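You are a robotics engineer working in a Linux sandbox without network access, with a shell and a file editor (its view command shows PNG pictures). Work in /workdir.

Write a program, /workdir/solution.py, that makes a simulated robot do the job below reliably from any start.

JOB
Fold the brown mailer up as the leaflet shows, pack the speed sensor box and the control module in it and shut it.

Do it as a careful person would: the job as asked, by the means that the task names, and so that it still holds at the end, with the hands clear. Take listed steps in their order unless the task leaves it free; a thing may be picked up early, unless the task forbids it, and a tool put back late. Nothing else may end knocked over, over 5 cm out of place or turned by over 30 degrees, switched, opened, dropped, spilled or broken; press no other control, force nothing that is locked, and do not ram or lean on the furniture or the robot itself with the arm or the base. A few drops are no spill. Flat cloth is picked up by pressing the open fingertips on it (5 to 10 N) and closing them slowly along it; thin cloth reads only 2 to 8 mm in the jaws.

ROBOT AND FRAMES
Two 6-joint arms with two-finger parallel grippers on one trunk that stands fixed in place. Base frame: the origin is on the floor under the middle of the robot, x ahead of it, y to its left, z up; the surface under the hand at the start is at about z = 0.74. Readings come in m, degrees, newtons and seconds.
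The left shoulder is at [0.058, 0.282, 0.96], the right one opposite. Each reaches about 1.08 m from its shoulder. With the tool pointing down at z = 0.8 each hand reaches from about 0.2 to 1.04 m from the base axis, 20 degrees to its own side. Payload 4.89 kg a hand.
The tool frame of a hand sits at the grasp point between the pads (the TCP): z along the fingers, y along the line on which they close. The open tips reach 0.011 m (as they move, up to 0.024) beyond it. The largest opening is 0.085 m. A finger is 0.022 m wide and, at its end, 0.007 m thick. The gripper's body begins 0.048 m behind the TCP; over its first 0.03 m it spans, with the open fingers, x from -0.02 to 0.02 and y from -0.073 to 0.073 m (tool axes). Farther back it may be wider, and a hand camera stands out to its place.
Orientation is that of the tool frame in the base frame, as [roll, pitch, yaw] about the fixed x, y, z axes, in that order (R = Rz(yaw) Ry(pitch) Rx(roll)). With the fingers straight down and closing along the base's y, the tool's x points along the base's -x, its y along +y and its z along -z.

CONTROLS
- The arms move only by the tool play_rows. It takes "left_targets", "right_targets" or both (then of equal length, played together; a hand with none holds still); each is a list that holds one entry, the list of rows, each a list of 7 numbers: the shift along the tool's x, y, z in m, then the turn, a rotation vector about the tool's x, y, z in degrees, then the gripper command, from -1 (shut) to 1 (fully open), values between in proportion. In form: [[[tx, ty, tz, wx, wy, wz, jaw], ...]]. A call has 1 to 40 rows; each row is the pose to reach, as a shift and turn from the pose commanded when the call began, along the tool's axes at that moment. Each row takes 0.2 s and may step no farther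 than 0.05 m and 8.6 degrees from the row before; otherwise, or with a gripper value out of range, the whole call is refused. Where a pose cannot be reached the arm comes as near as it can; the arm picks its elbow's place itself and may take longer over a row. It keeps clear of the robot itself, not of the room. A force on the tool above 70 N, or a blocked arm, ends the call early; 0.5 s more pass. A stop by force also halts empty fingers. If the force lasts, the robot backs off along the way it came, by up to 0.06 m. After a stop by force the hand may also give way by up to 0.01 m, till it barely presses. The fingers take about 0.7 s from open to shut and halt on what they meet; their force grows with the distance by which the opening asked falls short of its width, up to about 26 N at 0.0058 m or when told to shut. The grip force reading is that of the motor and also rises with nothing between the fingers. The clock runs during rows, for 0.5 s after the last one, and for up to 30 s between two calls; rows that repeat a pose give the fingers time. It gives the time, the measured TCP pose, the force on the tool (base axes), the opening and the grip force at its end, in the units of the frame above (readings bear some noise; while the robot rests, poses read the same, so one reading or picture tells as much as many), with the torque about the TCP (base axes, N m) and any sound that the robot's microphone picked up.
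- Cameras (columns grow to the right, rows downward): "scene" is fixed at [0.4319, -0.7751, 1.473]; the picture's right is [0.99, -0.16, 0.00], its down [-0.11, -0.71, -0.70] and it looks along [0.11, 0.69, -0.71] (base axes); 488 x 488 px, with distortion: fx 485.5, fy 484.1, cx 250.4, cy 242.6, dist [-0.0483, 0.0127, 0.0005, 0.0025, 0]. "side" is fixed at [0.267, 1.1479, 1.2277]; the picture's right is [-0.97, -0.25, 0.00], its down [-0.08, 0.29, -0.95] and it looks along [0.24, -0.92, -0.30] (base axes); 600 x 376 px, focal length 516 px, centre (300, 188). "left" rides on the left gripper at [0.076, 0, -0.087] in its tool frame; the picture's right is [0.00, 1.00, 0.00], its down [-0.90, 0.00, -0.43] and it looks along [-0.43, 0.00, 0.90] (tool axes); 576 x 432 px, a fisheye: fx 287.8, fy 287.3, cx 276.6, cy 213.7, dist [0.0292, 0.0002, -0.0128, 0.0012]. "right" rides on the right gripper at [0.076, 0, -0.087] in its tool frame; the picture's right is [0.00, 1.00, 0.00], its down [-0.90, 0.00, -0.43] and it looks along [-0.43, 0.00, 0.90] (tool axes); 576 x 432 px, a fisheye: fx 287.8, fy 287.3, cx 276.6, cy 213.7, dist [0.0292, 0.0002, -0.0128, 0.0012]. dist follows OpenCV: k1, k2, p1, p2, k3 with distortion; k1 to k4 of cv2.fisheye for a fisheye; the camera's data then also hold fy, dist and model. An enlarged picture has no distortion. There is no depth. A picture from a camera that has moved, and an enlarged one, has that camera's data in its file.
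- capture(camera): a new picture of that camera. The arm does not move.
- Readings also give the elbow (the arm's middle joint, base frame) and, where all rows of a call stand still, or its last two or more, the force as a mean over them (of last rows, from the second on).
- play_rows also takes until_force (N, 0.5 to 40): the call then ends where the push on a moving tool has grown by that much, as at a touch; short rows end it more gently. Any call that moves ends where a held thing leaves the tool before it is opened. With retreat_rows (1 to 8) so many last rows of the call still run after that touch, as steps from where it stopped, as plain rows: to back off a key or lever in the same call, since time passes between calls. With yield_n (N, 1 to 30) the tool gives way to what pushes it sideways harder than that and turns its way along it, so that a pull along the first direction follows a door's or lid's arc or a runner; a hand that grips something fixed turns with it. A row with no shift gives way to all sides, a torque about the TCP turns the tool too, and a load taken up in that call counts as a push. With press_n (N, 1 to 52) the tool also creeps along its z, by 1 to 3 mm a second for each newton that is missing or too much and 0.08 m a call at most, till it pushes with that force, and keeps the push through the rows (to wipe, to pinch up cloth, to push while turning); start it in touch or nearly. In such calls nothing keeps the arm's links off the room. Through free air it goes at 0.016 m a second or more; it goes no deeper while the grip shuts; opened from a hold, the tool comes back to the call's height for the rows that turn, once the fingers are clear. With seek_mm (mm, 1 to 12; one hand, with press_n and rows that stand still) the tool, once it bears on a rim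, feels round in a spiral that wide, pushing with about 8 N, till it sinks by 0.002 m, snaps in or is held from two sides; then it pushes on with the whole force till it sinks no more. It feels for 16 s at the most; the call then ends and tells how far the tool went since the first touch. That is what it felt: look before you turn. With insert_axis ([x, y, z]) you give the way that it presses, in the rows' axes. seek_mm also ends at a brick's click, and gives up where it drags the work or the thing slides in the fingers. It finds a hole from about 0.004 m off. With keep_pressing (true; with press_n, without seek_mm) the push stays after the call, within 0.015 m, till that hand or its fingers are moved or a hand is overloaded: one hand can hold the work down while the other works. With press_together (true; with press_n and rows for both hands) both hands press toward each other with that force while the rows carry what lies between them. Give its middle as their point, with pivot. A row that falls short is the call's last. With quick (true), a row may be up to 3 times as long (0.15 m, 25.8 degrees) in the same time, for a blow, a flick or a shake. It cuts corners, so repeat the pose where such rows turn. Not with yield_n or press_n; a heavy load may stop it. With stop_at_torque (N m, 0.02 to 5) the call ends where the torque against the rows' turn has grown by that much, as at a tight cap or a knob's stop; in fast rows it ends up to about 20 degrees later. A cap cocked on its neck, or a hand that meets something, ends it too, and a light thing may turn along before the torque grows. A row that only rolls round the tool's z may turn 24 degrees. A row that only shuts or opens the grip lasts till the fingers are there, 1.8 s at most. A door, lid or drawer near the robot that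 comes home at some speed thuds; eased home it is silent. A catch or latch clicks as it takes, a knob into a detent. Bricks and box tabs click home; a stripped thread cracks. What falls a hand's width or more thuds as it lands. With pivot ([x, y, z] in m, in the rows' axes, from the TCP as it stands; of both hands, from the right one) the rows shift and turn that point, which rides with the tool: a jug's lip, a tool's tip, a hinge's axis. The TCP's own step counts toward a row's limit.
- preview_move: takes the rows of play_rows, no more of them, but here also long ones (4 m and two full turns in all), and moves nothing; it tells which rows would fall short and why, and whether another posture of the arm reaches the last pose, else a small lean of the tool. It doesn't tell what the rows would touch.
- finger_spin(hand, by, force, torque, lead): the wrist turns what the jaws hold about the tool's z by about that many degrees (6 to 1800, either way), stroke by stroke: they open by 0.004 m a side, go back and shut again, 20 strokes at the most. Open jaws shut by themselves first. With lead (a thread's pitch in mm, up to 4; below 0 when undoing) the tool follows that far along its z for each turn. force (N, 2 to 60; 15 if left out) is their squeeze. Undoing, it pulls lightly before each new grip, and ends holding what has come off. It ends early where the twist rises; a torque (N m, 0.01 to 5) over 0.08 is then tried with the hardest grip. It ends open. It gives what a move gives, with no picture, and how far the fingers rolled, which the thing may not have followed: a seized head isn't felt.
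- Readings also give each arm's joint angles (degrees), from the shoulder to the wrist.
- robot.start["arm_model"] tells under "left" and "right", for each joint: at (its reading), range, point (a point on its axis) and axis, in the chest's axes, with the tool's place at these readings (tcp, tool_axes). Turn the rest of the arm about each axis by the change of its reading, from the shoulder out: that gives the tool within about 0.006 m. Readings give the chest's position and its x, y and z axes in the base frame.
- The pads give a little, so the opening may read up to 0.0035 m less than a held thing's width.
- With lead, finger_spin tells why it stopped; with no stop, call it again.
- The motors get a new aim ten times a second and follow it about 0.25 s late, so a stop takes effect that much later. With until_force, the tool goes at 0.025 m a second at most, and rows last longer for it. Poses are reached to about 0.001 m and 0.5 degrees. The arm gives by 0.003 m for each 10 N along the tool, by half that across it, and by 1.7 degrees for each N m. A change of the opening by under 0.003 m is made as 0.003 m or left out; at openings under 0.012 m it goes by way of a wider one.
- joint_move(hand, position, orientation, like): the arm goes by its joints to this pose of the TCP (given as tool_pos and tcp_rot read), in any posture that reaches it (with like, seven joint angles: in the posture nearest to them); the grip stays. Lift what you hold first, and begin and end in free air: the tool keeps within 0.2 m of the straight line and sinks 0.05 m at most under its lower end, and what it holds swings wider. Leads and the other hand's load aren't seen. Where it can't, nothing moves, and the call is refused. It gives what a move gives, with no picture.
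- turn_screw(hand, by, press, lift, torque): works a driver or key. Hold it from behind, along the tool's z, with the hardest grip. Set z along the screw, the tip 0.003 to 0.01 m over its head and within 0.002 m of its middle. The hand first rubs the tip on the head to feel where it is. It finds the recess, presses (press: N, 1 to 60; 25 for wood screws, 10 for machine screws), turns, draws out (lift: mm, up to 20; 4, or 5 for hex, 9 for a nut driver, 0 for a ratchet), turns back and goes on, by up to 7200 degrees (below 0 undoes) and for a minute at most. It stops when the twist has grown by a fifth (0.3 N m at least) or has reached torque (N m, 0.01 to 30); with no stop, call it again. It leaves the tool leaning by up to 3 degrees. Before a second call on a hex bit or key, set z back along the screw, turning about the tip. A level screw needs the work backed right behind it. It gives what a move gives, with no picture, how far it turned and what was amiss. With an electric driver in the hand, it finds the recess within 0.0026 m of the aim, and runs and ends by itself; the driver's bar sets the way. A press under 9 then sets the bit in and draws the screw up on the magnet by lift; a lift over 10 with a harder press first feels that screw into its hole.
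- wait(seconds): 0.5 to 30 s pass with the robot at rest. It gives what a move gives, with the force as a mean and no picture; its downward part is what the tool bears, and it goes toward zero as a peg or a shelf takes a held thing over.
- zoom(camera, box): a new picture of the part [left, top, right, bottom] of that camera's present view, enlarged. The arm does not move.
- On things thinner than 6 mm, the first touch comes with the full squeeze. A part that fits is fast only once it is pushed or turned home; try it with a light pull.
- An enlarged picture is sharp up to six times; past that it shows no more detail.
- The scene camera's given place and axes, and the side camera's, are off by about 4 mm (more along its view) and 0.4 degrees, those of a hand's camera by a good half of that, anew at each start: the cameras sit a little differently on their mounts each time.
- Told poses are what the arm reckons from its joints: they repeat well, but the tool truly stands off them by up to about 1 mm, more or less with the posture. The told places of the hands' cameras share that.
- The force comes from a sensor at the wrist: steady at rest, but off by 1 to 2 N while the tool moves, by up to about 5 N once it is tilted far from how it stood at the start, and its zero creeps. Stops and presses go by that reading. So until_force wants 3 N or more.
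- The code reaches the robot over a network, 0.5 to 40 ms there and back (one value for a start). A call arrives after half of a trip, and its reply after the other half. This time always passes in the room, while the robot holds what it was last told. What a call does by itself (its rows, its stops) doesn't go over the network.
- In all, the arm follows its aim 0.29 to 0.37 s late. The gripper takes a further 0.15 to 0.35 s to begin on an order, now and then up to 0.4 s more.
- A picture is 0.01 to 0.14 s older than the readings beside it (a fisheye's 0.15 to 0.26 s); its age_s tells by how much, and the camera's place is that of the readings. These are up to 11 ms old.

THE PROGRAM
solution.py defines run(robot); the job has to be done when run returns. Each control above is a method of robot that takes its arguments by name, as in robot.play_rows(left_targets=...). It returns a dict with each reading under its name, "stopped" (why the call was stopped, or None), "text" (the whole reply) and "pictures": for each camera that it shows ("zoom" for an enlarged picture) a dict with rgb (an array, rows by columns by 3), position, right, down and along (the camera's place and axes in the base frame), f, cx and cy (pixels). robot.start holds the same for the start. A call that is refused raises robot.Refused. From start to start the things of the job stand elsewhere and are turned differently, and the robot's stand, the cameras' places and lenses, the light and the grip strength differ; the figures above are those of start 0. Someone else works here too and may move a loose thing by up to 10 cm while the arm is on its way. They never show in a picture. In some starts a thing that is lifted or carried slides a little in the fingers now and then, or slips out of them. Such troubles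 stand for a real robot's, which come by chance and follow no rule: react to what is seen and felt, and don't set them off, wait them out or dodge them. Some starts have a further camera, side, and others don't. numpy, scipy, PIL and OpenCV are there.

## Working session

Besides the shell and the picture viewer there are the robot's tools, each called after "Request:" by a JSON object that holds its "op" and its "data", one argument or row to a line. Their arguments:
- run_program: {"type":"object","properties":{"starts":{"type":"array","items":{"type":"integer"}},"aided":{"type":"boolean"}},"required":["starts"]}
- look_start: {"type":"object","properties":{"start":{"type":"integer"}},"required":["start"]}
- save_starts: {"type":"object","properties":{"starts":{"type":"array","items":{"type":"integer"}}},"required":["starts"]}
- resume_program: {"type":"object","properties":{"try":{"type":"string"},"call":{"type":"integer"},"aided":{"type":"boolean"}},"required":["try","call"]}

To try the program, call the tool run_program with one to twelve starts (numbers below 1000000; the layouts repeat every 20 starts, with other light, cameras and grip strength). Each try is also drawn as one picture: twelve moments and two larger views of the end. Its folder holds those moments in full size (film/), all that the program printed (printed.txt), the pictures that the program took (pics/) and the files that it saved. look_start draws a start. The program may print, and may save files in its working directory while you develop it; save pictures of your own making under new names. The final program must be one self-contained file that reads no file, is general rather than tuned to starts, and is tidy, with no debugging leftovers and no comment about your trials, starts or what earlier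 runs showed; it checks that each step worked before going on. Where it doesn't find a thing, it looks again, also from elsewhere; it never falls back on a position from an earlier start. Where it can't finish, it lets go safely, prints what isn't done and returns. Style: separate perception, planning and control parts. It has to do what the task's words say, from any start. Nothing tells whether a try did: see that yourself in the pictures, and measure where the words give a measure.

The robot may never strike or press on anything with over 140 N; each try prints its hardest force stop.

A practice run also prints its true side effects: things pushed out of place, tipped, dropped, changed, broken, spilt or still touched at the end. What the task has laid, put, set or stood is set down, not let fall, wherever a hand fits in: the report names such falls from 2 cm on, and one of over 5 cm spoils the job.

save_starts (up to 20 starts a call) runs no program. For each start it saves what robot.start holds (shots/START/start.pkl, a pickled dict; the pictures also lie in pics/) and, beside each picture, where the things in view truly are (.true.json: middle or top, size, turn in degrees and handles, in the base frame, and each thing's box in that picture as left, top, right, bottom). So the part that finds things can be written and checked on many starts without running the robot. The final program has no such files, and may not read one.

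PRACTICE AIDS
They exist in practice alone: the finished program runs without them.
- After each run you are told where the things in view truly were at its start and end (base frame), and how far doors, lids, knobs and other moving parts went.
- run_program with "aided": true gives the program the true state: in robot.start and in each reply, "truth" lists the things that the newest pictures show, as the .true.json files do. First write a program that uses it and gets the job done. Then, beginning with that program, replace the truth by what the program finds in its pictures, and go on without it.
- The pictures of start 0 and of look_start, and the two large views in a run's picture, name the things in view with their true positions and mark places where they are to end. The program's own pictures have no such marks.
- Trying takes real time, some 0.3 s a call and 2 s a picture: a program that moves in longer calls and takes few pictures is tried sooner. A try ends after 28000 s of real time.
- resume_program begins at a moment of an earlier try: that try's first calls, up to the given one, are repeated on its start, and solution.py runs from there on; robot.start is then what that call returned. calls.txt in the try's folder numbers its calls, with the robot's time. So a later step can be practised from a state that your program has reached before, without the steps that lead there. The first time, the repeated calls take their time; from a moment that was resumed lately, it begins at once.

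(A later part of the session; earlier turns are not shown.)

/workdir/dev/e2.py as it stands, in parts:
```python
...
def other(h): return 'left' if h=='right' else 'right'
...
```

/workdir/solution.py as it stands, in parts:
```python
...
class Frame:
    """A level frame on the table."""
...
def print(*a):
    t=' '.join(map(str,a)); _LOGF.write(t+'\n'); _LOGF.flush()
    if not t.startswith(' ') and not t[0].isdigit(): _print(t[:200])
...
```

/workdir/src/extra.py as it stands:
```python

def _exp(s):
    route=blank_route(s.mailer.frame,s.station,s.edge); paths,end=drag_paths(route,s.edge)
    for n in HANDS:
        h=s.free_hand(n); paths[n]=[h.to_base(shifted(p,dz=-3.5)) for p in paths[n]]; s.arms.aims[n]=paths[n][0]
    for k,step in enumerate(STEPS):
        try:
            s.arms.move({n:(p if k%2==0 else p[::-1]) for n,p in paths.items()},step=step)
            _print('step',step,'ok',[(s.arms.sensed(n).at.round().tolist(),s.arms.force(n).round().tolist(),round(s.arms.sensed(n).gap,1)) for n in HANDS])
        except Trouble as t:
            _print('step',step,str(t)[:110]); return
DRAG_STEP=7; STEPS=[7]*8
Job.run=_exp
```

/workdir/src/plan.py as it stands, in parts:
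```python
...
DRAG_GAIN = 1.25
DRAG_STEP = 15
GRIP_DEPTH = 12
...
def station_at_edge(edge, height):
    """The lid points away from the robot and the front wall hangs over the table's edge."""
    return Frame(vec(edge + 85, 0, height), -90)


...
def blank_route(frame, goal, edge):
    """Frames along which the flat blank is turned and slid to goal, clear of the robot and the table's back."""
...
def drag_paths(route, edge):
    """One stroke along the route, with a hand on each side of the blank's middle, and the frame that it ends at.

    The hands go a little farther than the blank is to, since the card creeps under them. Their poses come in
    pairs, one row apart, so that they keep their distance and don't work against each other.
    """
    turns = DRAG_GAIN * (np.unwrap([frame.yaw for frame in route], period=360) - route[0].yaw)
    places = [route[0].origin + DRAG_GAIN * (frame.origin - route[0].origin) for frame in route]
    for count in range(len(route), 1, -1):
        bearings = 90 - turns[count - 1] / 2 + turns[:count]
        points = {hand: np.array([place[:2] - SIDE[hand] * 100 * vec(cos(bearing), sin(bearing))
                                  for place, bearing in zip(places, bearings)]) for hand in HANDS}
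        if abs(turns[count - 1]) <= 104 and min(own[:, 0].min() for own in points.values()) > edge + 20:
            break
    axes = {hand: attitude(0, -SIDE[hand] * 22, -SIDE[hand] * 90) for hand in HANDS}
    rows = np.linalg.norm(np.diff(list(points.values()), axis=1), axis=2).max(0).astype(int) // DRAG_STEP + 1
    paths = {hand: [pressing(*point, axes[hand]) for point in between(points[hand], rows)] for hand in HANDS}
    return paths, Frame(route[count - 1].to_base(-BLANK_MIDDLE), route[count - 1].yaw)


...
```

Request:
{"op": "resume_program", "data": {
  "try": "078_start50",
  "call": 40
}}

```text
start 50: the program ran to its end; ended at 150 s after 16 calls; force stops 0; side effects: wj mailer right side is still touched; wj mailer left side is still touched; picture: runs/081_start50/film.png
truly, at the start (base frame, m): brown mailer middle [0.49, -0.031, 0.741], turned -115.0 degrees; speed sensor box middle [0.45, 0.228, 0.749], turned -75.0 degrees; brown mailer inside top [0.493, -0.032, 0.743], turned -115.0 degrees; control module middle [0.402, -0.289, 0.749], turned -38.0 degrees; brown mailer left inner wall middle [0.568, 0.136, 0.741], turned to -0.0 degrees (shut 90.0, open 0.0); brown mailer left wall top middle [0.554, 0.107, 0.741], turned to -0.0 degrees (shut 90.0, open 0.0); brown mailer left outer wall middle [0.54, 0.077, 0.741], turned to -0.0 degrees (shut 90.0, open 0.0); brown mailer left front ear middle [0.463, 0.101, 0.741], turned to -0.0 degrees (shut 90.0, open 0.0); brown mailer left back ear middle [0.608, 0.032, 0.741], turned to 0.0 degrees (shut 90.0, open 0.0); crew four box middle [0.94, -0.55, 0.82], turned -82.0 degrees; brown mailer left lid wing middle [0.678, -0.01, 0.741], turned to 0.0 degrees (shut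 90.0, open 0.0); brown mailer right lid wing middle [0.593, -0.189, 0.741], turned to 0.0 degrees (shut 90.0, open 0.0); brown mailer front wall middle [0.416, 0.004, 0.741], turned to 0.0 degrees (shut 90.0, open 0.0); leaflet middle [0.89, 0.04, 0.873], turned -89.0 degrees; brown mailer back wall middle [0.563, -0.065, 0.741], turned to -0.0 degrees (shut 90.0, open 0.0); brown mailer tuck flap middle [0.704, -0.132, 0.741], turned to -0.0 degrees (shut 90.0, open 0.0)
truly, at the end (base frame, m): brown mailer middle [0.502, -0.03, 0.741], turned -120.0 degrees; speed sensor box middle [0.398, 0.388, 0.749], turned -75.0 degrees; brown mailer inside top [0.506, -0.032, 0.743], turned -120.0 degrees; control module middle [0.408, -0.391, 0.749], turned -38.0 degrees; brown mailer left outer wall middle [0.561, 0.073, 0.741], turned to -0.0 degrees (shut 90.0, open 0.0); brown mailer right outer wall middle [0.444, -0.133, 0.741], turned to -0.0 degrees (shut 90.0, open 0.0); brown mailer right back ear middle [0.519, -0.163, 0.742], turned to 0.1 degrees (shut 90.0, open 0.0); brown mailer right wall top middle [0.427, -0.162, 0.741], turned to 0.2 degrees (shut 90.0, open 0.0); brown mailer left wall top middle [0.577, 0.102, 0.742], turned to 0.1 degrees (shut 90.0, open 0.0); brown mailer left front ear middle [0.486, 0.103, 0.742], turned to 0.0 degrees (shut 90.0, open 0.0); brown mailer right inner wall middle [0.411, -0.191, 0.742], turned to 0.0 degrees (shut 90.0, open 0.0); brown mailer left inner wall middle [0.593, 0.13, 0.742], turned to -0.0 degrees (shut 90.0, open 0.0); brown mailer left back ear middle [0.625, 0.023, 0.742], turned to 0.1 degrees (shut 90.0, open 0.0); brown mailer front wall middle [0.432, 0.01, 0.742], turned to 0.1 degrees (shut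 90.0, open 0.0); brown mailer right front ear middle [0.379, -0.084, 0.742], turned to 0.0 degrees (shut 90.0, open 0.0); brown mailer back wall middle [0.573, -0.071, 0.742], turned to 0.0 degrees (shut 90.0, open 0.0)
truly, parts that move: brown mailer left inner wall turns from 90 (shut) to 0 (open) degrees: -0 at the start, -0 to -0 on the way, -0 at the end; brown mailer left wall top turns from 90 (shut) to 0 (open) degrees: -0 at the start, -0 to 0.1 on the way, 0.1 at the end; brown mailer left outer wall turns from 90 (shut) to 0 (open) degrees: -0 at the start, -0 to -0 on the way, -0 at the end; brown mailer left front ear turns from 90 (shut) to 0 (open) degrees: -0 at the start, -0 to -0 on the way, 0 at the end; brown mailer left back ear turns from 90 (shut) to 0 (open) degrees: 0 at the start, 0 to 0.1 on the way, 0.1 at the end; brown mailer left lid wing turns from 90 (shut) to 0 (open) degrees: 0 at the start, 0 to 0 on the way, 0 at the end; brown mailer right lid wing turns from 90 (shut) to 0 (open) degrees: 0 at the start, 0 to 0 on the way, -0 at the end; brown mailer front wall turns from 90 (shut) to 0 (open) degrees: 0 at the start, 0 to 0.1 on the way, 0.1 at the end
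step 7 ok [([303.0, 107.0, 769.0], [6.0, 3.0, 14.0], 0.0), ([357.0, -88.0, 769.0], [4.0, -3.0, 12.0], 0.0)]
step 7 ok [([534.0, 56.0, 769.0], [-4.0, 2.0, 14.0], 0.0), ([478.0, -139.0, 769.0], [-5.0, -2.0, 13.0], 0.0)]
step 7 ok [([303.0, 107.0, 769.0], [5.0, 2.0, 13.0], 0.0), ([358.0, -88.0, 769.0], [4.0, -5.0, 12.0], 0.0)]
step 7 ok [([534.0, 56.0, 769.0], [-3.0, 2.0, 11.0], 0.0), ([478.0, -139.0, 769.0], [-6.0, -2.0, 14.0], 0.0)]
step 7 ok [([303.0, 107.0, 769.0], [6.0, 1.0, 13.0], 0.0), ([358.0, -88.0, 769.0], [5.0, -3.0, 13.0], 0.0)]
step 7 ok [([534.0, 56.0, 769.0], [-4.0, 2.0, 11.0], 0.0), ([478.0, -139.0, 769.0], [-4.0, -1.0, 14.0], 0.0)]
step 7 ok [([303.0, 107.0, 769.0], [6.0, 1.0, 12.0], 0.0), ([358.0, -88.0, 769.0], [5.0, -4.0, 12.0], 0.0)]
step 7 ok [([533.0, 56.0, 769.0], [-4.0, 3.0, 15.0], 0.0), ([478.0, -139.0, 769.0], [-5.0, -1.0, 16.0], 0.0)]
```

```bash
cd /workdir && mv src/extra.py dev/extra_drag.py && sed -i 's/^DRAG_STEP = 15/DRAG_STEP = 6/' src/plan.py && python3 - <<'E'
def sub(f,a,b):
    s=open(f).read(); assert s.count(a)==1,(f,a,s.count(a)); open(f,'w').write(s.replace(a,b))
sub('src/plan.py','''    pairs, one row apart, so that they keep their distance and don't work against each other.
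''','''    pairs, one short row apart: so they keep their distance, and go too slowly to judder on the table.
''')
E
./m.py final && rm -rf src_v8 && cp -r src src_v8 && cp solution.py dev/solution_v8.py
wc -l solution.py; awk 'length>130' solution.py | wc -l; grep -nE "open\(|truth|pickle|import |print\(|start [0-9]|run [0-9]|TODO" solution.py; python3 -m pyflakes solution.py 2>&1 | head; python3 - <<'E'
import ast,re
s=open('/workdir/solution.py').read(); t=ast.parse(s)
names=[n.name for n in ast.walk(t) if isinstance(n,(ast.FunctionDef,ast.ClassDef))]+[x.id for n in t.body if isinstance(n,ast.Assign) for tg in n.targets for x in ast.walk(tg) if isinstance(x,ast.Name)]
print('unused:',[n for n in set(names) if len(re.findall(r'\b'+n+r'\b',s))<2])
import numpy as np, sys; sys.path.insert(0,'/workdir'); import solution as S
for yaw,xy in((-115,(490,-31)),(59,(665,9)),(-90.5,(345,1)),(90,(500,0))):
    r=S.blank_route(S.Frame([*xy,740],yaw),S.station_at_edge(259,740),259); p,e=S.drag_paths(r,259)
    a,b=(np.array([q.at for q in p[h]]) for h in S.HANDS); d=np.linalg.norm(a-b,axis=1)
    print(len(a),len(b),round(np.ptp(d),2),round(max(np.linalg.norm(np.diff(x,axis=0),axis=1).max() for x in(a,b)),2))
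E
```

```text
1670 solution.py
0
9:from collections import namedtuple
11:import cv2
12:import numpy as np
13:from scipy.spatial.transform import Rotation
1651:                print(f'Trouble while trying to {what}: {trouble}.')
1660:            print('The mailer is folded, packed and shut.')
1665:                print(f'The hands could not draw back fully: {trouble}.')
1666:            print('Not done: ' + '; '.join(what for what, *_ in remaining) + '.')
python3.13: No module named pyflakes
unused: []
46 46 0.33 6.0
86 86 0.88 5.91
3 3 0.0 2.56
50 50 0.89 5.95
```

Request:
{"op": "run_program", "data": {
  "starts": [60,61,62,63,64,65,66,67,68,69]
}}

```text
start 60: the program ran to its end; ended at 800 s after 375 calls; force stops 0; side effects: none; picture: runs/082_start60/film.png
truly, at the start (base frame, m): brown mailer middle [0.51, 0.011, 0.741], turned -92.0 degrees; speed sensor box middle [0.476, 0.281, 0.749], turned -130.0 degrees; brown mailer inside top [0.514, 0.011, 0.743], turned -92.0 degrees; control module middle [0.516, -0.385, 0.749], turned 117.0 degrees; brown mailer left inner wall middle [0.517, 0.195, 0.741], turned to -0.0 degrees (shut 90.0, open 0.0); brown mailer left back ear middle [0.594, 0.115, 0.741], turned to 0.0 degrees (shut 90.0, open 0.0); brown mailer left wall top middle [0.516, 0.163, 0.741], turned to -0.0 degrees (shut 90.0, open 0.0); brown mailer left lid wing middle [0.675, 0.103, 0.741], turned to 0.0 degrees (shut 90.0, open 0.0); brown mailer left outer wall middle [0.515, 0.129, 0.741], turned to -0.0 degrees (shut 90.0, open 0.0); brown mailer right inner wall middle [0.502, -0.173, 0.741], turned to -0.0 degrees (shut 90.0, open 0.0); brown mailer right wall top middle [0.504, -0.141, 0.741],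 turned to -0.0 degrees (shut 90.0, open 0.0); brown mailer left front ear middle [0.434, 0.121, 0.741], turned to -0.0 degrees (shut 90.0, open 0.0); brown mailer back wall middle [0.591, 0.007, 0.741], turned to -0.0 degrees (shut 90.0, open 0.0); brown mailer lid middle [0.671, 0.004, 0.741], turned to -0.0 degrees (shut 90.0, open 0.0); brown mailer right back ear middle [0.585, -0.1, 0.741], turned to 0.0 degrees (shut 90.0, open 0.0); brown mailer right outer wall middle [0.505, -0.108, 0.741], turned to -0.0 degrees (shut 90.0, open 0.0)
truly, at the end (base frame, m): brown mailer middle [0.446, 0.012, 0.741], turned -96.0 degrees; speed sensor box middle [0.442, 0.013, 0.752], turned -97.0 degrees; brown mailer inside top [0.45, 0.012, 0.743], turned -96.0 degrees; control module middle [0.443, 0.02, 0.77], turned 84.0 degrees; brown mailer left wall top middle [0.455, 0.097, 0.801], turned to 92.9 degrees (shut 90.0, open 0.0); brown mailer right wall top middle [0.438, -0.073, 0.801], turned to 93.1 degrees (shut 90.0, open 0.0); brown mailer left back ear middle [0.483, 0.094, 0.77], turned to 89.5 degrees (shut 90.0, open 0.0); brown mailer left outer wall middle [0.455, 0.1, 0.772], turned to 89.5 degrees (shut 90.0, open 0.0); brown mailer left lid wing middle [0.455, 0.088, 0.777], turned to 91.7 degrees (shut 90.0, open 0.0); brown mailer left inner wall middle [0.455, 0.093, 0.772], turned to 86.4 degrees (shut 90.0, open 0.0); brown mailer right back ear middle [0.466, -0.075, 0.77], turned to 89.5 degrees (shut 90.0, open 0.0); brown mailer left front ear middle [0.426, 0.1, 0.77], turned to 89.4 degrees (shut 90.0, open 0.0); brown mailer right outer wall middle [0.437, -0.076, 0.772], turned to 89.6 degrees (shut 90.0, open 0.0); brown mailer right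 lid wing middle [0.44, -0.063, 0.777], turned to 93.8 degrees (shut 90.0, open 0.0); brown mailer right inner wall middle [0.438, -0.069, 0.772], turned to 86.2 degrees (shut 90.0, open 0.0); brown mailer lid middle [0.447, 0.012, 0.799], turned to 91.4 degrees (shut 90.0, open 0.0)
truly, parts that move: brown mailer left inner wall turns from 90 (shut) to 0 (open) degrees: -0 at the start, -0.1 to 135.4 on the way, 86.4 at the end; brown mailer left back ear turns from 90 (shut) to 0 (open) degrees: 0 at the start, -53.2 to 156 on the way, 89.5 at the end; brown mailer left wall top turns from 90 (shut) to 0 (open) degrees: -0 at the start, -0 to 94.6 on the way, 92.9 at the end; brown mailer left lid wing turns from 90 (shut) to 0 (open) degrees: 0 at the start, 0 to 172 on the way, 91.7 at the end; brown mailer left outer wall turns from 90 (shut) to 0 (open) degrees: -0 at the start, -0.1 to 90.5 on the way, 89.5 at the end; brown mailer right inner wall turns from 90 (shut) to 0 (open) degrees: -0 at the start, -0.1 to 138.2 on the way, 86.2 at the end; brown mailer right wall top turns from 90 (shut) to 0 (open) degrees: -0 at the start, -0 to 94.6 on the way, 93.1 at the end; brown mailer left front ear turns from 90 (shut) to 0 (open) degrees: -0 at the start, -65.3 to 159.4 on the way, 89.4 at the end
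The mailer is folded, packed and shut.

start 61: the program crashed; ended at 49 s after 23 calls; force stops 0; side effects: none; picture: runs/082_start61/film.png
truly, at the start (base frame, m): brown mailer middle [0.597, 0.066, 0.741], turned 69.0 degrees; speed sensor box middle [0.629, 0.432, 0.749], turned 139.0 degrees; brown mailer inside top [0.594, 0.067, 0.743], turned 69.0 degrees; control module middle [0.696, -0.218, 0.749], turned -72.0 degrees; brown mailer left inner wall middle [0.532, -0.106, 0.741], turned to -0.0 degrees (shut 90.0, open 0.0); brown mailer left wall top middle [0.543, -0.076, 0.741], turned to -0.0 degrees (shut 90.0, open 0.0); brown mailer left outer wall middle [0.555, -0.045, 0.741], turned to -0.0 degrees (shut 90.0, open 0.0); brown mailer left front ear middle [0.634, -0.063, 0.741], turned to -0.0 degrees (shut 90.0, open 0.0); brown mailer right inner wall middle [0.663, 0.238, 0.741], turned to -0.0 degrees (shut 90.0, open 0.0); brown mailer left back ear middle [0.484, -0.006, 0.741], turned to 0.0 degrees (shut 90.0, open 0.0); brown mailer right wall top middle [0.651, 0.208, 0.741], turned to -0.0 degrees (shut 90.0, open 0.0); brown mailer right back ear middle [0.561, 0.195, 0.741], turned to 0.0 degrees (shut 90.0, open 0.0); brown mailer right outer wall middle [0.639, 0.177, 0.741], turned to -0.0 degrees (shut 90.0, open 0.0); brown mailer right lid wing middle [0.482, 0.216, 0.741], turned to 0.0 degrees (shut 90.0, open 0.0); brown mailer front wall middle [0.673, 0.037, 0.741], turned to 0.0 degrees (shut 90.0, open 0.0); brown mailer left lid wing middle [0.411, 0.031, 0.741], turned to 0.0 degrees (shut 90.0, open 0.0)
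truly, at the end (base frame, m): brown mailer middle [0.597, 0.066, 0.741], turned 69.0 degrees; speed sensor box middle [0.629, 0.432, 0.749], turned 139.0 degrees; brown mailer inside top [0.594, 0.067, 0.743], turned 69.0 degrees; control module middle [0.706, -0.149, 0.749], turned -74.0 degrees; brown mailer right back ear middle [0.561, 0.195, 0.741], turned to 0.0 degrees (shut 90.0, open 0.0); brown mailer right outer wall middle [0.639, 0.177, 0.741], turned to -0.0 degrees (shut 90.0, open 0.0); brown mailer right wall top middle [0.651, 0.208, 0.741], turned to -0.0 degrees (shut 90.0, open 0.0); brown mailer right inner wall middle [0.663, 0.238, 0.741], turned to -0.0 degrees (shut 90.0, open 0.0); brown mailer right lid wing middle [0.482, 0.216, 0.741], turned to 0.0 degrees (shut 90.0, open 0.0); brown mailer left inner wall middle [0.532, -0.106, 0.741], turned to -0.0 degrees (shut 90.0, open 0.0); brown mailer right front ear middle [0.71, 0.138, 0.741], turned to -0.0 degrees (shut 90.0, open 0.0); brown mailer back wall middle [0.521, 0.095, 0.741], turned to -0.0 degrees (shut 90.0, open 0.0); brown mailer left wall top middle [0.543, -0.076, 0.741], turned to -0.0 degrees (shut 90.0, open 0.0); brown mailer left front ear middle [0.634, -0.063, 0.741], turned to -0.0 degrees (shut 90.0, open 0.0); brown mailer left outer wall middle [0.555, -0.045, 0.741], turned to -0.0 degrees (shut 90.0, open 0.0); brown mailer lid middle [0.446, 0.123, 0.741], turned to -0.0 degrees (shut 90.0, open 0.0)
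truly, parts that move: brown mailer left inner wall turns from 90 (shut) to 0 (open) degrees: -0 at the start, -0 to -0 on the way, -0 at the end; brown mailer left wall top turns from 90 (shut) to 0 (open) degrees: -0 at the start, -0 to -0 on the way, -0 at the end; brown mailer left outer wall turns from 90 (shut) to 0 (open) degrees: -0 at the start, -0 to -0 on the way, -0 at the end; brown mailer left front ear turns from 90 (shut) to 0 (open) degrees: -0 at the start, -0 to -0 on the way, -0 at the end; brown mailer right inner wall turns from 90 (shut) to 0 (open) degrees: -0 at the start, -0 to -0 on the way, -0 at the end; brown mailer left back ear turns from 90 (shut) to 0 (open) degrees: 0 at the start, 0 to 0 on the way, 0 at the end; brown mailer right wall top turns from 90 (shut) to 0 (open) degrees: -0 at the start, -0 to -0 on the way, -0 at the end; brown mailer right back ear turns from 90 (shut) to 0 (open) degrees: 0 at the start, 0 to 0 on the way, 0 at the end
Trouble while trying to lay the blank straight at the table's edge: the control module is not where it was set down.
Traceback (most recent call last):
  File "solution.py", line 1670, in run
    Job(robot).run()
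    ~~~~~~~~~~~~~~^^
  File "solution.py", line 1658, in run
    self.attempt(*remaining[0])
    ~~~~~~~~~~~~^^^^^^^^^^^^^^^
  File "solution.py", line 1649, in attempt
    return how(*arguments)
  File "solution.py", line 1246, in place_blank
    in_the_way = [item for item in ITEMS if is_in_the_way(self.places[item].origin, route)]
                                                          ^^^^^^^^^^^^^^^^^^^^^^^^
AttributeError: 'NoneType' object has no attribute 'origin'

start 62: the program ran to its end; ended at 820 s after 377 calls; force stops 0; side effects: none; picture: runs/082_start62/film.png
truly, at the start (base frame, m): brown mailer middle [0.551, 0.082, 0.741], turned 150.0 degrees; speed sensor box middle [0.615, 0.394, 0.749], turned 89.0 degrees; brown mailer inside top [0.549, 0.079, 0.743], turned 150.0 degrees; control module middle [0.435, -0.354, 0.749], turned 71.0 degrees; brown mailer right front ear middle [0.498, 0.205, 0.741], turned to -0.0 degrees (shut 90.0, open 0.0); brown mailer front wall middle [0.592, 0.153, 0.741], turned to 0.0 degrees (shut 90.0, open 0.0); brown mailer right outer wall middle [0.449, 0.141, 0.741], turned to -0.0 degrees (shut 90.0, open 0.0); brown mailer right wall top middle [0.42, 0.158, 0.741], turned to -0.0 degrees (shut 90.0, open 0.0); brown mailer right inner wall middle [0.392, 0.174, 0.741], turned to -0.0 degrees (shut 90.0, open 0.0); brown mailer left lid wing middle [0.557, -0.107, 0.741], turned to 0.0 degrees (shut 90.0, open 0.0); brown mailer tuck flap middle [0.433, -0.124, 0.741], turned to -0.0 degrees (shut 90.0, open 0.0); brown mailer lid middle [0.471, -0.058, 0.741], turned to -0.0 degrees (shut 90.0, open 0.0); brown mailer left back ear middle [0.605, -0.041, 0.741], turned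 to 0.0 degrees (shut 90.0, open 0.0); brown mailer left front ear middle [0.685, 0.098, 0.741], turned to -0.0 degrees (shut 90.0, open 0.0); brown mailer right back ear middle [0.418, 0.066, 0.741], turned to 0.0 degrees (shut 90.0, open 0.0); brown mailer back wall middle [0.511, 0.011, 0.741], turned to -0.0 degrees (shut 90.0, open 0.0)
truly, at the end (base frame, m): brown mailer middle [0.452, 0.004, 0.741], turned -91.0 degrees; speed sensor box middle [0.448, 0.003, 0.752], turned 90.0 degrees; brown mailer inside top [0.456, 0.003, 0.743], turned -91.0 degrees; control module middle [0.447, 0.01, 0.77], turned 90.0 degrees; brown mailer left wall top middle [0.454, 0.089, 0.801], turned to 92.9 degrees (shut 90.0, open 0.0); brown mailer right wall top middle [0.451, -0.082, 0.801], turned to 93.3 degrees (shut 90.0, open 0.0); brown mailer left back ear middle [0.483, 0.088, 0.77], turned to 89.5 degrees (shut 90.0, open 0.0); brown mailer right back ear middle [0.479, -0.082, 0.77], turned to 89.5 degrees (shut 90.0, open 0.0); brown mailer left outer wall middle [0.454, 0.092, 0.772], turned to 89.5 degrees (shut 90.0, open 0.0); brown mailer left lid wing middle [0.455, 0.08, 0.777], turned to 92.3 degrees (shut 90.0, open 0.0); brown mailer left inner wall middle [0.454, 0.085, 0.772], turned to 86.4 degrees (shut 90.0, open 0.0); brown mailer right outer wall middle [0.451, -0.085, 0.772], turned to 89.6 degrees (shut 90.0, open 0.0); brown mailer right lid wing middle [0.452, -0.073, 0.777], turned to 91.6 degrees (shut 90.0, open 0.0); brown mailer right inner wall middle [0.451, -0.078, 0.772], turned to 86.0 degrees (shut 90.0, open 0.0); brown mailer left front ear middle [0.425, 0.089, 0.77], turned to 89.4 degrees (shut 90.0, open 0.0); brown mailer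 right front ear middle [0.421, -0.081, 0.77], turned to 89.4 degrees (shut 90.0, open 0.0)
truly, parts that move: brown mailer right front ear turns from 90 (shut) to 0 (open) degrees: -0 at the start, -64.8 to 158.3 on the way, 89.4 at the end; brown mailer front wall turns from 90 (shut) to 0 (open) degrees: 0 at the start, 0 to 157.1 on the way, 89.2 at the end; brown mailer right outer wall turns from 90 (shut) to 0 (open) degrees: -0 at the start, -0 to 90.6 on the way, 89.6 at the end; brown mailer right wall top turns from 90 (shut) to 0 (open) degrees: -0 at the start, -0 to 94.7 on the way, 93.3 at the end; brown mailer right inner wall turns from 90 (shut) to 0 (open) degrees: -0 at the start, -0.1 to 137.5 on the way, 86 at the end; brown mailer left lid wing turns from 90 (shut) to 0 (open) degrees: 0 at the start, 0 to 172 on the way, 92.3 at the end; brown mailer tuck flap turns from 90 (shut) to 0 (open) degrees: -0 at the start, -0 to 88.2 on the way, 88.2 at the end; brown mailer lid turns from 90 (shut) to 0 (open) degrees: -0 at the start, -80.4 to 91.4 on the way, 91.4 at the end
The mailer is folded, packed and shut.

start 63: the program ran to its end; ended at 840 s after 395 calls; force stops 0; side effects: none; picture: runs/082_start63/film.png
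truly, at the start (base frame, m): brown mailer middle [0.479, -0.133, 0.741], turned -9.0 degrees; speed sensor box middle [0.424, 0.3, 0.749], turned 138.0 degrees; brown mailer inside top [0.479, -0.129, 0.743], turned -9.0 degrees; control module middle [0.499, -0.314, 0.749], turned 153.0 degrees; brown mailer tuck flap middle [0.517, 0.101, 0.741], turned to -0.0 degrees (shut 90.0, open 0.0); brown mailer lid middle [0.504, 0.026, 0.741], turned to -0.0 degrees (shut 90.0, open 0.0); brown mailer right lid wing middle [0.602, 0.011, 0.741], turned to 0.0 degrees (shut 90.0, open 0.0); brown mailer left lid wing middle [0.407, 0.042, 0.741], turned to 0.0 degrees (shut 90.0, open 0.0); brown mailer back wall middle [0.492, -0.053, 0.741], turned to -0.0 degrees (shut 90.0, open 0.0); brown mailer right back ear middle [0.598, -0.071, 0.741], turned to 0.0 degrees (shut 90.0, open 0.0); brown mailer left back ear middle [0.385, -0.037, 0.741], turned to 0.0 degrees (shut 90.0, open 0.0); brown mailer right front ear middle [0.572, -0.229, 0.741], turned to -0.0 degrees (shut 90.0, open 0.0); brown mailer front wall middle [0.466, -0.213, 0.741], turned to 0.0 degrees (shut 90.0, open 0.0); brown mailer right outer wall middle [0.596, -0.152, 0.741], turned to -0.0 degrees (shut 90.0, open 0.0); brown mailer right wall top middle [0.629, -0.157, 0.741], turned to -0.0 degrees (shut 90.0, open 0.0); brown mailer right inner wall middle [0.661, -0.162, 0.741], turned to -0.0 degrees (shut 90.0, open 0.0)
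truly, at the end (base frame, m): brown mailer middle [0.451, 0.008, 0.741], turned -94.0 degrees; speed sensor box middle [0.446, 0.009, 0.752], turned 86.0 degrees; brown mailer inside top [0.455, 0.008, 0.743], turned -94.0 degrees; control module middle [0.445, 0.001, 0.77], turned -93.0 degrees; brown mailer left wall top middle [0.458, 0.093, 0.801], turned to 92.9 degrees (shut 90.0, open 0.0); brown mailer right wall top middle [0.444, -0.077, 0.801], turned to 93.2 degrees (shut 90.0, open 0.0); brown mailer left back ear middle [0.486, 0.091, 0.77], turned to 89.5 degrees (shut 90.0, open 0.0); brown mailer left outer wall middle [0.458, 0.096, 0.772], turned to 89.5 degrees (shut 90.0, open 0.0); brown mailer left lid wing middle [0.458, 0.084, 0.777], turned to 92.1 degrees (shut 90.0, open 0.0); brown mailer left inner wall middle [0.457, 0.089, 0.772], turned to 86.4 degrees (shut 90.0, open 0.0); brown mailer right back ear middle [0.473, -0.079, 0.77], turned to 89.5 degrees (shut 90.0, open 0.0); brown mailer right outer wall middle [0.444, -0.08, 0.772], turned to 89.6 degrees (shut 90.0, open 0.0); brown mailer right lid wing middle [0.446, -0.067, 0.777], turned to 94.0 degrees (shut 90.0, open 0.0); brown mailer left front ear middle [0.428, 0.095, 0.77], turned to 89.4 degrees (shut 90.0, open 0.0); brown mailer right inner wall middle [0.445, -0.073, 0.772], turned to 86.1 degrees (shut 90.0, open 0.0); brown mailer right front ear middle [0.415, -0.074, 0.77], turned to 89.4 degrees (shut 90.0, open 0.0)
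truly, parts that move: brown mailer tuck flap turns from 90 (shut) to 0 (open) degrees: -0 at the start, -0 to 89 on the way, 88.2 at the end; brown mailer lid turns from 90 (shut) to 0 (open) degrees: -0 at the start, -79.9 to 91.4 on the way, 91.4 at the end; brown mailer right lid wing turns from 90 (shut) to 0 (open) degrees: 0 at the start, 0 to 172 on the way, 94 at the end; brown mailer left lid wing turns from 90 (shut) to 0 (open) degrees: 0 at the start, 0 to 172 on the way, 92.1 at the end; brown mailer back wall turns from 90 (shut) to 0 (open) degrees: -0 at the start, -0 to 156.2 on the way, 91.2 at the end; brown mailer right back ear turns from 90 (shut) to 0 (open) degrees: 0 at the start, -54.2 to 154.9 on the way, 89.5 at the end; brown mailer left back ear turns from 90 (shut) to 0 (open) degrees: 0 at the start, -54.2 to 155.2 on the way, 89.5 at the end; brown mailer right front ear turns from 90 (shut) to 0 (open) degrees: -0 at the start, -61.1 to 160.4 on the way, 89.4 at the end
The mailer is folded, packed and shut.

start 64: the program ran to its end; ended at 810 s after 376 calls; force stops 0; side effects: none; picture: runs/082_start64/film.png
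truly, at the start (base frame, m): brown mailer middle [0.524, -0.084, 0.741], turned -150.0 degrees; speed sensor box middle [0.596, 0.192, 0.749], turned 110.0 degrees; brown mailer inside top [0.526, -0.087, 0.743], turned -150.0 degrees; control module middle [0.528, -0.455, 0.749], turned -96.0 degrees; brown mailer left front ear middle [0.578, 0.039, 0.741], turned to -0.0 degrees (shut 90.0, open 0.0); brown mailer right lid wing middle [0.518, -0.273, 0.741], turned to 0.0 degrees (shut 90.0, open 0.0); brown mailer tuck flap middle [0.642, -0.29, 0.741], turned to -0.0 degrees (shut 90.0, open 0.0); brown mailer lid middle [0.604, -0.224, 0.741], turned to -0.0 degrees (shut 90.0, open 0.0); brown mailer front wall middle [0.484, -0.013, 0.741], turned to 0.0 degrees (shut 90.0, open 0.0); brown mailer right back ear middle [0.471, -0.207, 0.741], turned to 0.0 degrees (shut 90.0, open 0.0); brown mailer left outer wall middle [0.627, -0.025, 0.741], turned to -0.0 degrees (shut 90.0, open 0.0); brown mailer left wall top middle [0.656, -0.009, 0.741], turned to -0.0 degrees (shut 90.0, open 0.0); brown mailer back wall middle [0.565, -0.155, 0.741], turned to -0.0 degrees (shut 90.0, open 0.0); brown mailer left inner wall middle [0.685, 0.007, 0.741], turned to -0.0 degrees (shut 90.0, open 0.0); brown mailer left lid wing middle [0.69, -0.175, 0.741], turned to 0.0 degrees (shut 90.0, open 0.0); brown mailer right outer wall middle [0.421, -0.143, 0.741], turned to -0.0 degrees (shut 90.0, open 0.0)
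truly, at the end (base frame, m): brown mailer middle [0.45, 0.004, 0.741], turned -90.0 degrees; speed sensor box middle [0.447, 0.004, 0.752], turned 90.0 degrees; brown mailer inside top [0.454, 0.004, 0.743], turned -90.0 degrees; control module middle [0.444, -0.003, 0.77], turned -90.0 degrees; brown mailer left wall top middle [0.451, 0.089, 0.801], turned to 92.9 degrees (shut 90.0, open 0.0); brown mailer right wall top middle [0.45, -0.081, 0.801], turned to 93.1 degrees (shut 90.0, open 0.0); brown mailer left back ear middle [0.479, 0.089, 0.77], turned to 89.5 degrees (shut 90.0, open 0.0); brown mailer right back ear middle [0.478, -0.081, 0.77], turned to 89.5 degrees (shut 90.0, open 0.0); brown mailer left outer wall middle [0.451, 0.093, 0.772], turned to 89.6 degrees (shut 90.0, open 0.0); brown mailer left lid wing middle [0.452, 0.08, 0.777], turned to 92.7 degrees (shut 90.0, open 0.0); brown mailer left inner wall middle [0.451, 0.086, 0.772], turned to 86.4 degrees (shut 90.0, open 0.0); brown mailer right outer wall middle [0.45, -0.084, 0.772], turned to 89.6 degrees (shut 90.0, open 0.0); brown mailer right lid wing middle [0.451, -0.072, 0.777], turned to 92.6 degrees (shut 90.0, open 0.0); brown mailer right inner wall middle [0.45, -0.077, 0.772], turned to 86.3 degrees (shut 90.0, open 0.0); brown mailer left front ear middle [0.421, 0.09, 0.77], turned to 89.4 degrees (shut 90.0, open 0.0); brown mailer right front ear middle [0.42, -0.081, 0.77], turned to 89.4 degrees (shut 90.0, open 0.0)
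truly, parts that move: brown mailer left front ear turns from 90 (shut) to 0 (open) degrees: -0 at the start, -65.9 to 158.1 on the way, 89.4 at the end; brown mailer right lid wing turns from 90 (shut) to 0 (open) degrees: 0 at the start, 0 to 172 on the way, 92.6 at the end; brown mailer tuck flap turns from 90 (shut) to 0 (open) degrees: -0 at the start, -0 to 88.1 on the way, 88.1 at the end; brown mailer lid turns from 90 (shut) to 0 (open) degrees: -0 at the start, -80.8 to 91.5 on the way, 91.4 at the end; brown mailer front wall turns from 90 (shut) to 0 (open) degrees: 0 at the start, 0 to 157.5 on the way, 89.2 at the end; brown mailer right back ear turns from 90 (shut) to 0 (open) degrees: 0 at the start, -58.1 to 155.9 on the way, 89.5 at the end; brown mailer left outer wall turns from 90 (shut) to 0 (open) degrees: -0 at the start, -0.1 to 90.4 on the way, 89.6 at the end; brown mailer left wall top turns from 90 (shut) to 0 (open) degrees: -0 at the start, -0 to 94.4 on the way, 92.9 at the end
The mailer is folded, packed and shut.

start 65: the program ran to its end; ended at 759 s after 362 calls; force stops 0; side effects: none; picture: runs/082_start65/film.png
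truly, at the start (base frame, m): brown mailer middle [0.429, 0.009, 0.741], turned -116.0 degrees; speed sensor box middle [0.436, 0.241, 0.749], turned -30.0 degrees; brown mailer inside top [0.433, 0.007, 0.743], turned -116.0 degrees; control module middle [0.611, -0.333, 0.749], turned -122.0 degrees; brown mailer right lid wing middle [0.53, -0.151, 0.741], turned to 0.0 degrees (shut 90.0, open 0.0); brown mailer tuck flap middle [0.642, -0.096, 0.741], turned to -0.0 degrees (shut 90.0, open 0.0); brown mailer lid middle [0.574, -0.062, 0.741], turned to -0.0 degrees (shut 90.0, open 0.0); brown mailer right back ear middle [0.454, -0.123, 0.741], turned to 0.0 degrees (shut 90.0, open 0.0); brown mailer left inner wall middle [0.511, 0.174, 0.741], turned to -0.0 degrees (shut 90.0, open 0.0); brown mailer back wall middle [0.502, -0.027, 0.741], turned to -0.0 degrees (shut 90.0, open 0.0); brown mailer left lid wing middle [0.618, 0.026, 0.741], turned to 0.0 degrees (shut 90.0, open 0.0); brown mailer left wall top middle [0.496, 0.145, 0.741], turned to -0.0 degrees (shut 90.0, open 0.0); leaflet middle [0.869, 0.042, 0.873], turned -92.0 degrees; brown mailer right wall top middle [0.362, -0.127, 0.741], turned to -0.0 degrees (shut 90.0, open 0.0); brown mailer right outer wall middle [0.377, -0.097, 0.741], turned to -0.0 degrees (shut 90.0, open 0.0); brown mailer right inner wall middle [0.348, -0.156, 0.741], turned to -0.0 degrees (shut 90.0, open 0.0)
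truly, at the end (base frame, m): brown mailer middle [0.453, 0.008, 0.741], turned -94.0 degrees; speed sensor box middle [0.449, 0.006, 0.752], turned -93.0 degrees; brown mailer inside top [0.457, 0.007, 0.743], turned -94.0 degrees; control module middle [0.448, -0.001, 0.77], turned -93.0 degrees; brown mailer left wall top middle [0.458, 0.093, 0.801], turned to 93.4 degrees (shut 90.0, open 0.0); brown mailer right wall top middle [0.448, -0.077, 0.801], turned to 93.5 degrees (shut 90.0, open 0.0); brown mailer left back ear middle [0.487, 0.091, 0.77], turned to 89.5 degrees (shut 90.0, open 0.0); brown mailer left outer wall middle [0.459, 0.096, 0.772], turned to 89.6 degrees (shut 90.0, open 0.0); brown mailer left lid wing middle [0.459, 0.083, 0.777], turned to 94.5 degrees (shut 90.0, open 0.0); brown mailer left inner wall middle [0.458, 0.089, 0.772], turned to 85.9 degrees (shut 90.0, open 0.0); brown mailer right back ear middle [0.476, -0.079, 0.77], turned to 89.5 degrees (shut 90.0, open 0.0); brown mailer right outer wall middle [0.447, -0.081, 0.772], turned to 89.6 degrees (shut 90.0, open 0.0); brown mailer right lid wing middle [0.449, -0.069, 0.777], turned to 90.4 degrees (shut 90.0, open 0.0); brown mailer right inner wall middle [0.448, -0.074, 0.772], turned to 85.8 degrees (shut 90.0, open 0.0); brown mailer left front ear middle [0.429, 0.094, 0.77], turned to 89.4 degrees (shut 90.0, open 0.0); brown mailer right front ear middle [0.418, -0.076, 0.77], turned to 89.4 degrees (shut 90.0, open 0.0)
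truly, parts that move: brown mailer right lid wing turns from 90 (shut) to 0 (open) degrees: 0 at the start, 0 to 172 on the way, 90.4 at the end; brown mailer tuck flap turns from 90 (shut) to 0 (open) degrees: -0 at the start, -0 to 88.2 on the way, 88.2 at the end; brown mailer lid turns from 90 (shut) to 0 (open) degrees: -0 at the start, -79.7 to 91.4 on the way, 91.4 at the end; brown mailer right back ear turns from 90 (shut) to 0 (open) degrees: 0 at the start, -53 to 154.1 on the way, 89.5 at the end; brown mailer left inner wall turns from 90 (shut) to 0 (open) degrees: -0 at the start, -0.1 to 137.7 on the way, 85.9 at the end; brown mailer back wall turns from 90 (shut) to 0 (open) degrees: -0 at the start, -0 to 155.8 on the way, 91.2 at the end; brown mailer left lid wing turns from 90 (shut) to 0 (open) degrees: 0 at the start, -0.1 to 172 on the way, 94.5 at the end; brown mailer left wall top turns from 90 (shut) to 0 (open) degrees: -0 at the start, -0 to 94.8 on the way, 93.4 at the end
The mailer is folded, packed and shut.

start 66: the program ran to its end; ended at 805 s after 369 calls; force stops 0; side effects: none; picture: runs/082_start66/film.png
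truly, at the start (base frame, m): brown mailer middle [0.637, -0.007, 0.741], turned -25.0 degrees; speed sensor box middle [0.683, 0.387, 0.749], turned -98.0 degrees; brown mailer inside top [0.639, -0.004, 0.743], turned -25.0 degrees; control module middle [0.752, -0.339, 0.749], turned 81.0 degrees; brown mailer tuck flap middle [0.738, 0.208, 0.741], turned to -0.0 degrees (shut 90.0, open 0.0); brown mailer lid middle [0.706, 0.139, 0.741], turned to -0.0 degrees (shut 90.0, open 0.0); brown mailer left lid wing middle [0.616, 0.181, 0.741], turned to 0.0 degrees (shut 90.0, open 0.0); brown mailer right lid wing middle [0.795, 0.097, 0.741], turned to 0.0 degrees (shut 90.0, open 0.0); brown mailer right front ear middle [0.701, -0.125, 0.741], turned to -0.0 degrees (shut 90.0, open 0.0); brown mailer back wall middle [0.672, 0.067, 0.741], turned to -0.0 degrees (shut 90.0, open 0.0); brown mailer left back ear middle [0.574, 0.11, 0.741], turned to 0.0 degrees (shut 90.0, open 0.0); brown mailer front wall middle [0.603, -0.081, 0.741], turned to 0.0 degrees (shut 90.0, open 0.0); brown mailer right back ear middle [0.769, 0.02, 0.741], turned to 0.0 degrees (shut 90.0, open 0.0); brown mailer right outer wall middle [0.745, -0.057, 0.741], turned to -0.0 degrees (shut 90.0, open 0.0); brown mailer right wall top middle [0.775, -0.072, 0.741], turned to -0.0 degrees (shut 90.0, open 0.0); brown mailer right inner wall middle [0.805, -0.085, 0.741], turned to -0.0 degrees (shut 90.0, open 0.0)
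truly, at the end (base frame, m): brown mailer middle [0.541, 0.001, 0.741], turned -91.0 degrees; speed sensor box middle [0.536, 0.002, 0.752], turned -90.0 degrees; brown mailer inside top [0.545, 0.001, 0.743], turned -91.0 degrees; control module middle [0.535, 0.008, 0.77], turned 90.0 degrees; brown mailer left wall top middle [0.542, 0.087, 0.802], turned to 90.1 degrees (shut 90.0, open 0.0); brown mailer right wall top middle [0.54, -0.084, 0.802], turned to 90.3 degrees (shut 90.0, open 0.0); brown mailer left back ear middle [0.57, 0.086, 0.77], turned to 89.5 degrees (shut 90.0, open 0.0); brown mailer right back ear middle [0.569, -0.084, 0.77], turned to 89.5 degrees (shut 90.0, open 0.0); brown mailer left outer wall middle [0.542, 0.09, 0.772], turned to 89.5 degrees (shut 90.0, open 0.0); brown mailer left lid wing middle [0.543, 0.078, 0.777], turned to 91.2 degrees (shut 90.0, open 0.0); brown mailer left inner wall middle [0.542, 0.083, 0.772], turned to 89.2 degrees (shut 90.0, open 0.0); brown mailer right outer wall middle [0.54, -0.087, 0.772], turned to 89.5 degrees (shut 90.0, open 0.0); brown mailer right lid wing middle [0.542, -0.075, 0.777], turned to 92.1 degrees (shut 90.0, open 0.0); brown mailer right inner wall middle [0.54, -0.08, 0.772], turned to 89.0 degrees (shut 90.0, open 0.0); brown mailer left front ear middle [0.513, 0.087, 0.77], turned to 89.4 degrees (shut 90.0, open 0.0); brown mailer right front ear middle [0.511, -0.083, 0.77], turned to 89.4 degrees (shut 90.0, open 0.0)
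truly, parts that move: brown mailer tuck flap turns from 90 (shut) to 0 (open) degrees: -0 at the start, -0 to 88.6 on the way, 88.2 at the end; brown mailer lid turns from 90 (shut) to 0 (open) degrees: -0 at the start, -79.6 to 91.4 on the way, 91.4 at the end; brown mailer left lid wing turns from 90 (shut) to 0 (open) degrees: 0 at the start, 0 to 172 on the way, 91.2 at the end; brown mailer right lid wing turns from 90 (shut) to 0 (open) degrees: 0 at the start, 0 to 172 on the way, 92.1 at the end; brown mailer right front ear turns from 90 (shut) to 0 (open) degrees: -0 at the start, -66.6 to 157.5 on the way, 89.4 at the end; brown mailer back wall turns from 90 (shut) to 0 (open) degrees: -0 at the start, -0 to 155.9 on the way, 91.2 at the end; brown mailer left back ear turns from 90 (shut) to 0 (open) degrees: 0 at the start, -53.7 to 156 on the way, 89.5 at the end; brown mailer front wall turns from 90 (shut) to 0 (open) degrees: 0 at the start, 0 to 157.8 on the way, 89.2 at the end
The mailer is folded, packed and shut.

start 67: the program ran to its end; ended at 899 s after 429 calls; force stops 0; side effects: none; picture: runs/082_start67/film.png
truly, at the start (base frame, m): brown mailer middle [0.623, 0.028, 0.741], turned -163.0 degrees; speed sensor box middle [0.555, 0.264, 0.749], turned -94.0 degrees; brown mailer inside top [0.625, 0.024, 0.743], turned -163.0 degrees; control module middle [0.524, -0.341, 0.749], turned -13.0 degrees; brown mailer right lid wing middle [0.577, -0.156, 0.741], turned to 0.0 degrees (shut 90.0, open 0.0); brown mailer left front ear middle [0.702, 0.136, 0.741], turned to -0.0 degrees (shut 90.0, open 0.0); brown mailer right back ear middle [0.545, -0.081, 0.741], turned to 0.0 degrees (shut 90.0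, open 0.0); brown mailer tuck flap middle [0.694, -0.199, 0.741], turned to -0.0 degrees (shut 90.0, open 0.0); brown mailer lid middle [0.671, -0.126, 0.741], turned to -0.0 degrees (shut 90.0, open 0.0); brown mailer front wall middle [0.599, 0.105, 0.741], turned to 0.0 degrees (shut 90.0, open 0.0); brown mailer back wall middle [0.648, -0.05, 0.741], turned to -0.0 degrees (shut 90.0, open 0.0); brown mailer right outer wall middle [0.51, -0.007, 0.741], turned to -0.0 degrees (shut 90.0, open 0.0); brown mailer right wall top middle [0.478, -0.017, 0.741], turned to -0.0 degrees (shut 90.0, open 0.0); brown mailer right inner wall middle [0.447, -0.027, 0.741], turned to -0.0 degrees (shut 90.0, open 0.0); brown mailer left outer wall middle [0.737, 0.063, 0.741], turned to -0.0 degrees (shut 90.0, open 0.0); brown mailer left wall top middle [0.768, 0.073, 0.741], turned to -0.0 degrees (shut 90.0, open 0.0)
truly, at the end (base frame, m): brown mailer middle [0.454, 0.004, 0.741], turned -89.0 degrees; speed sensor box middle [0.451, 0.003, 0.752], turned -88.0 degrees; brown mailer inside top [0.458, 0.004, 0.743], turned -89.0 degrees; control module middle [0.449, 0.012, 0.77], turned 92.0 degrees; brown mailer left wall top middle [0.452, 0.09, 0.801], turned to 93.0 degrees (shut 90.0, open 0.0); brown mailer right wall top middle [0.456, -0.081, 0.801], turned to 93.5 degrees (shut 90.0, open 0.0); brown mailer left back ear middle [0.481, 0.09, 0.77], turned to 89.5 degrees (shut 90.0, open 0.0); brown mailer right back ear middle [0.485, -0.08, 0.77], turned to 89.5 degrees (shut 90.0, open 0.0); brown mailer left outer wall middle [0.452, 0.093, 0.772], turned to 89.6 degrees (shut 90.0, open 0.0); brown mailer left lid wing middle [0.454, 0.08, 0.777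], turned to 92.5 degrees (shut 90.0, open 0.0); brown mailer right outer wall middle [0.456, -0.084, 0.772], turned to 89.6 degrees (shut 90.0, open 0.0); brown mailer right lid wing middle [0.457, -0.072, 0.777], turned to 90.7 degrees (shut 90.0, open 0.0); brown mailer left inner wall middle [0.452, 0.086, 0.772], turned to 86.3 degrees (shut 90.0, open 0.0); brown mailer right inner wall middle [0.456, -0.077, 0.772], turned to 85.8 degrees (shut 90.0, open 0.0); brown mailer left front ear middle [0.423, 0.089, 0.77], turned to 89.4 degrees (shut 90.0, open 0.0); brown mailer right front ear middle [0.427, -0.081, 0.77], turned to 89.4 degrees (shut 90.0, open 0.0)
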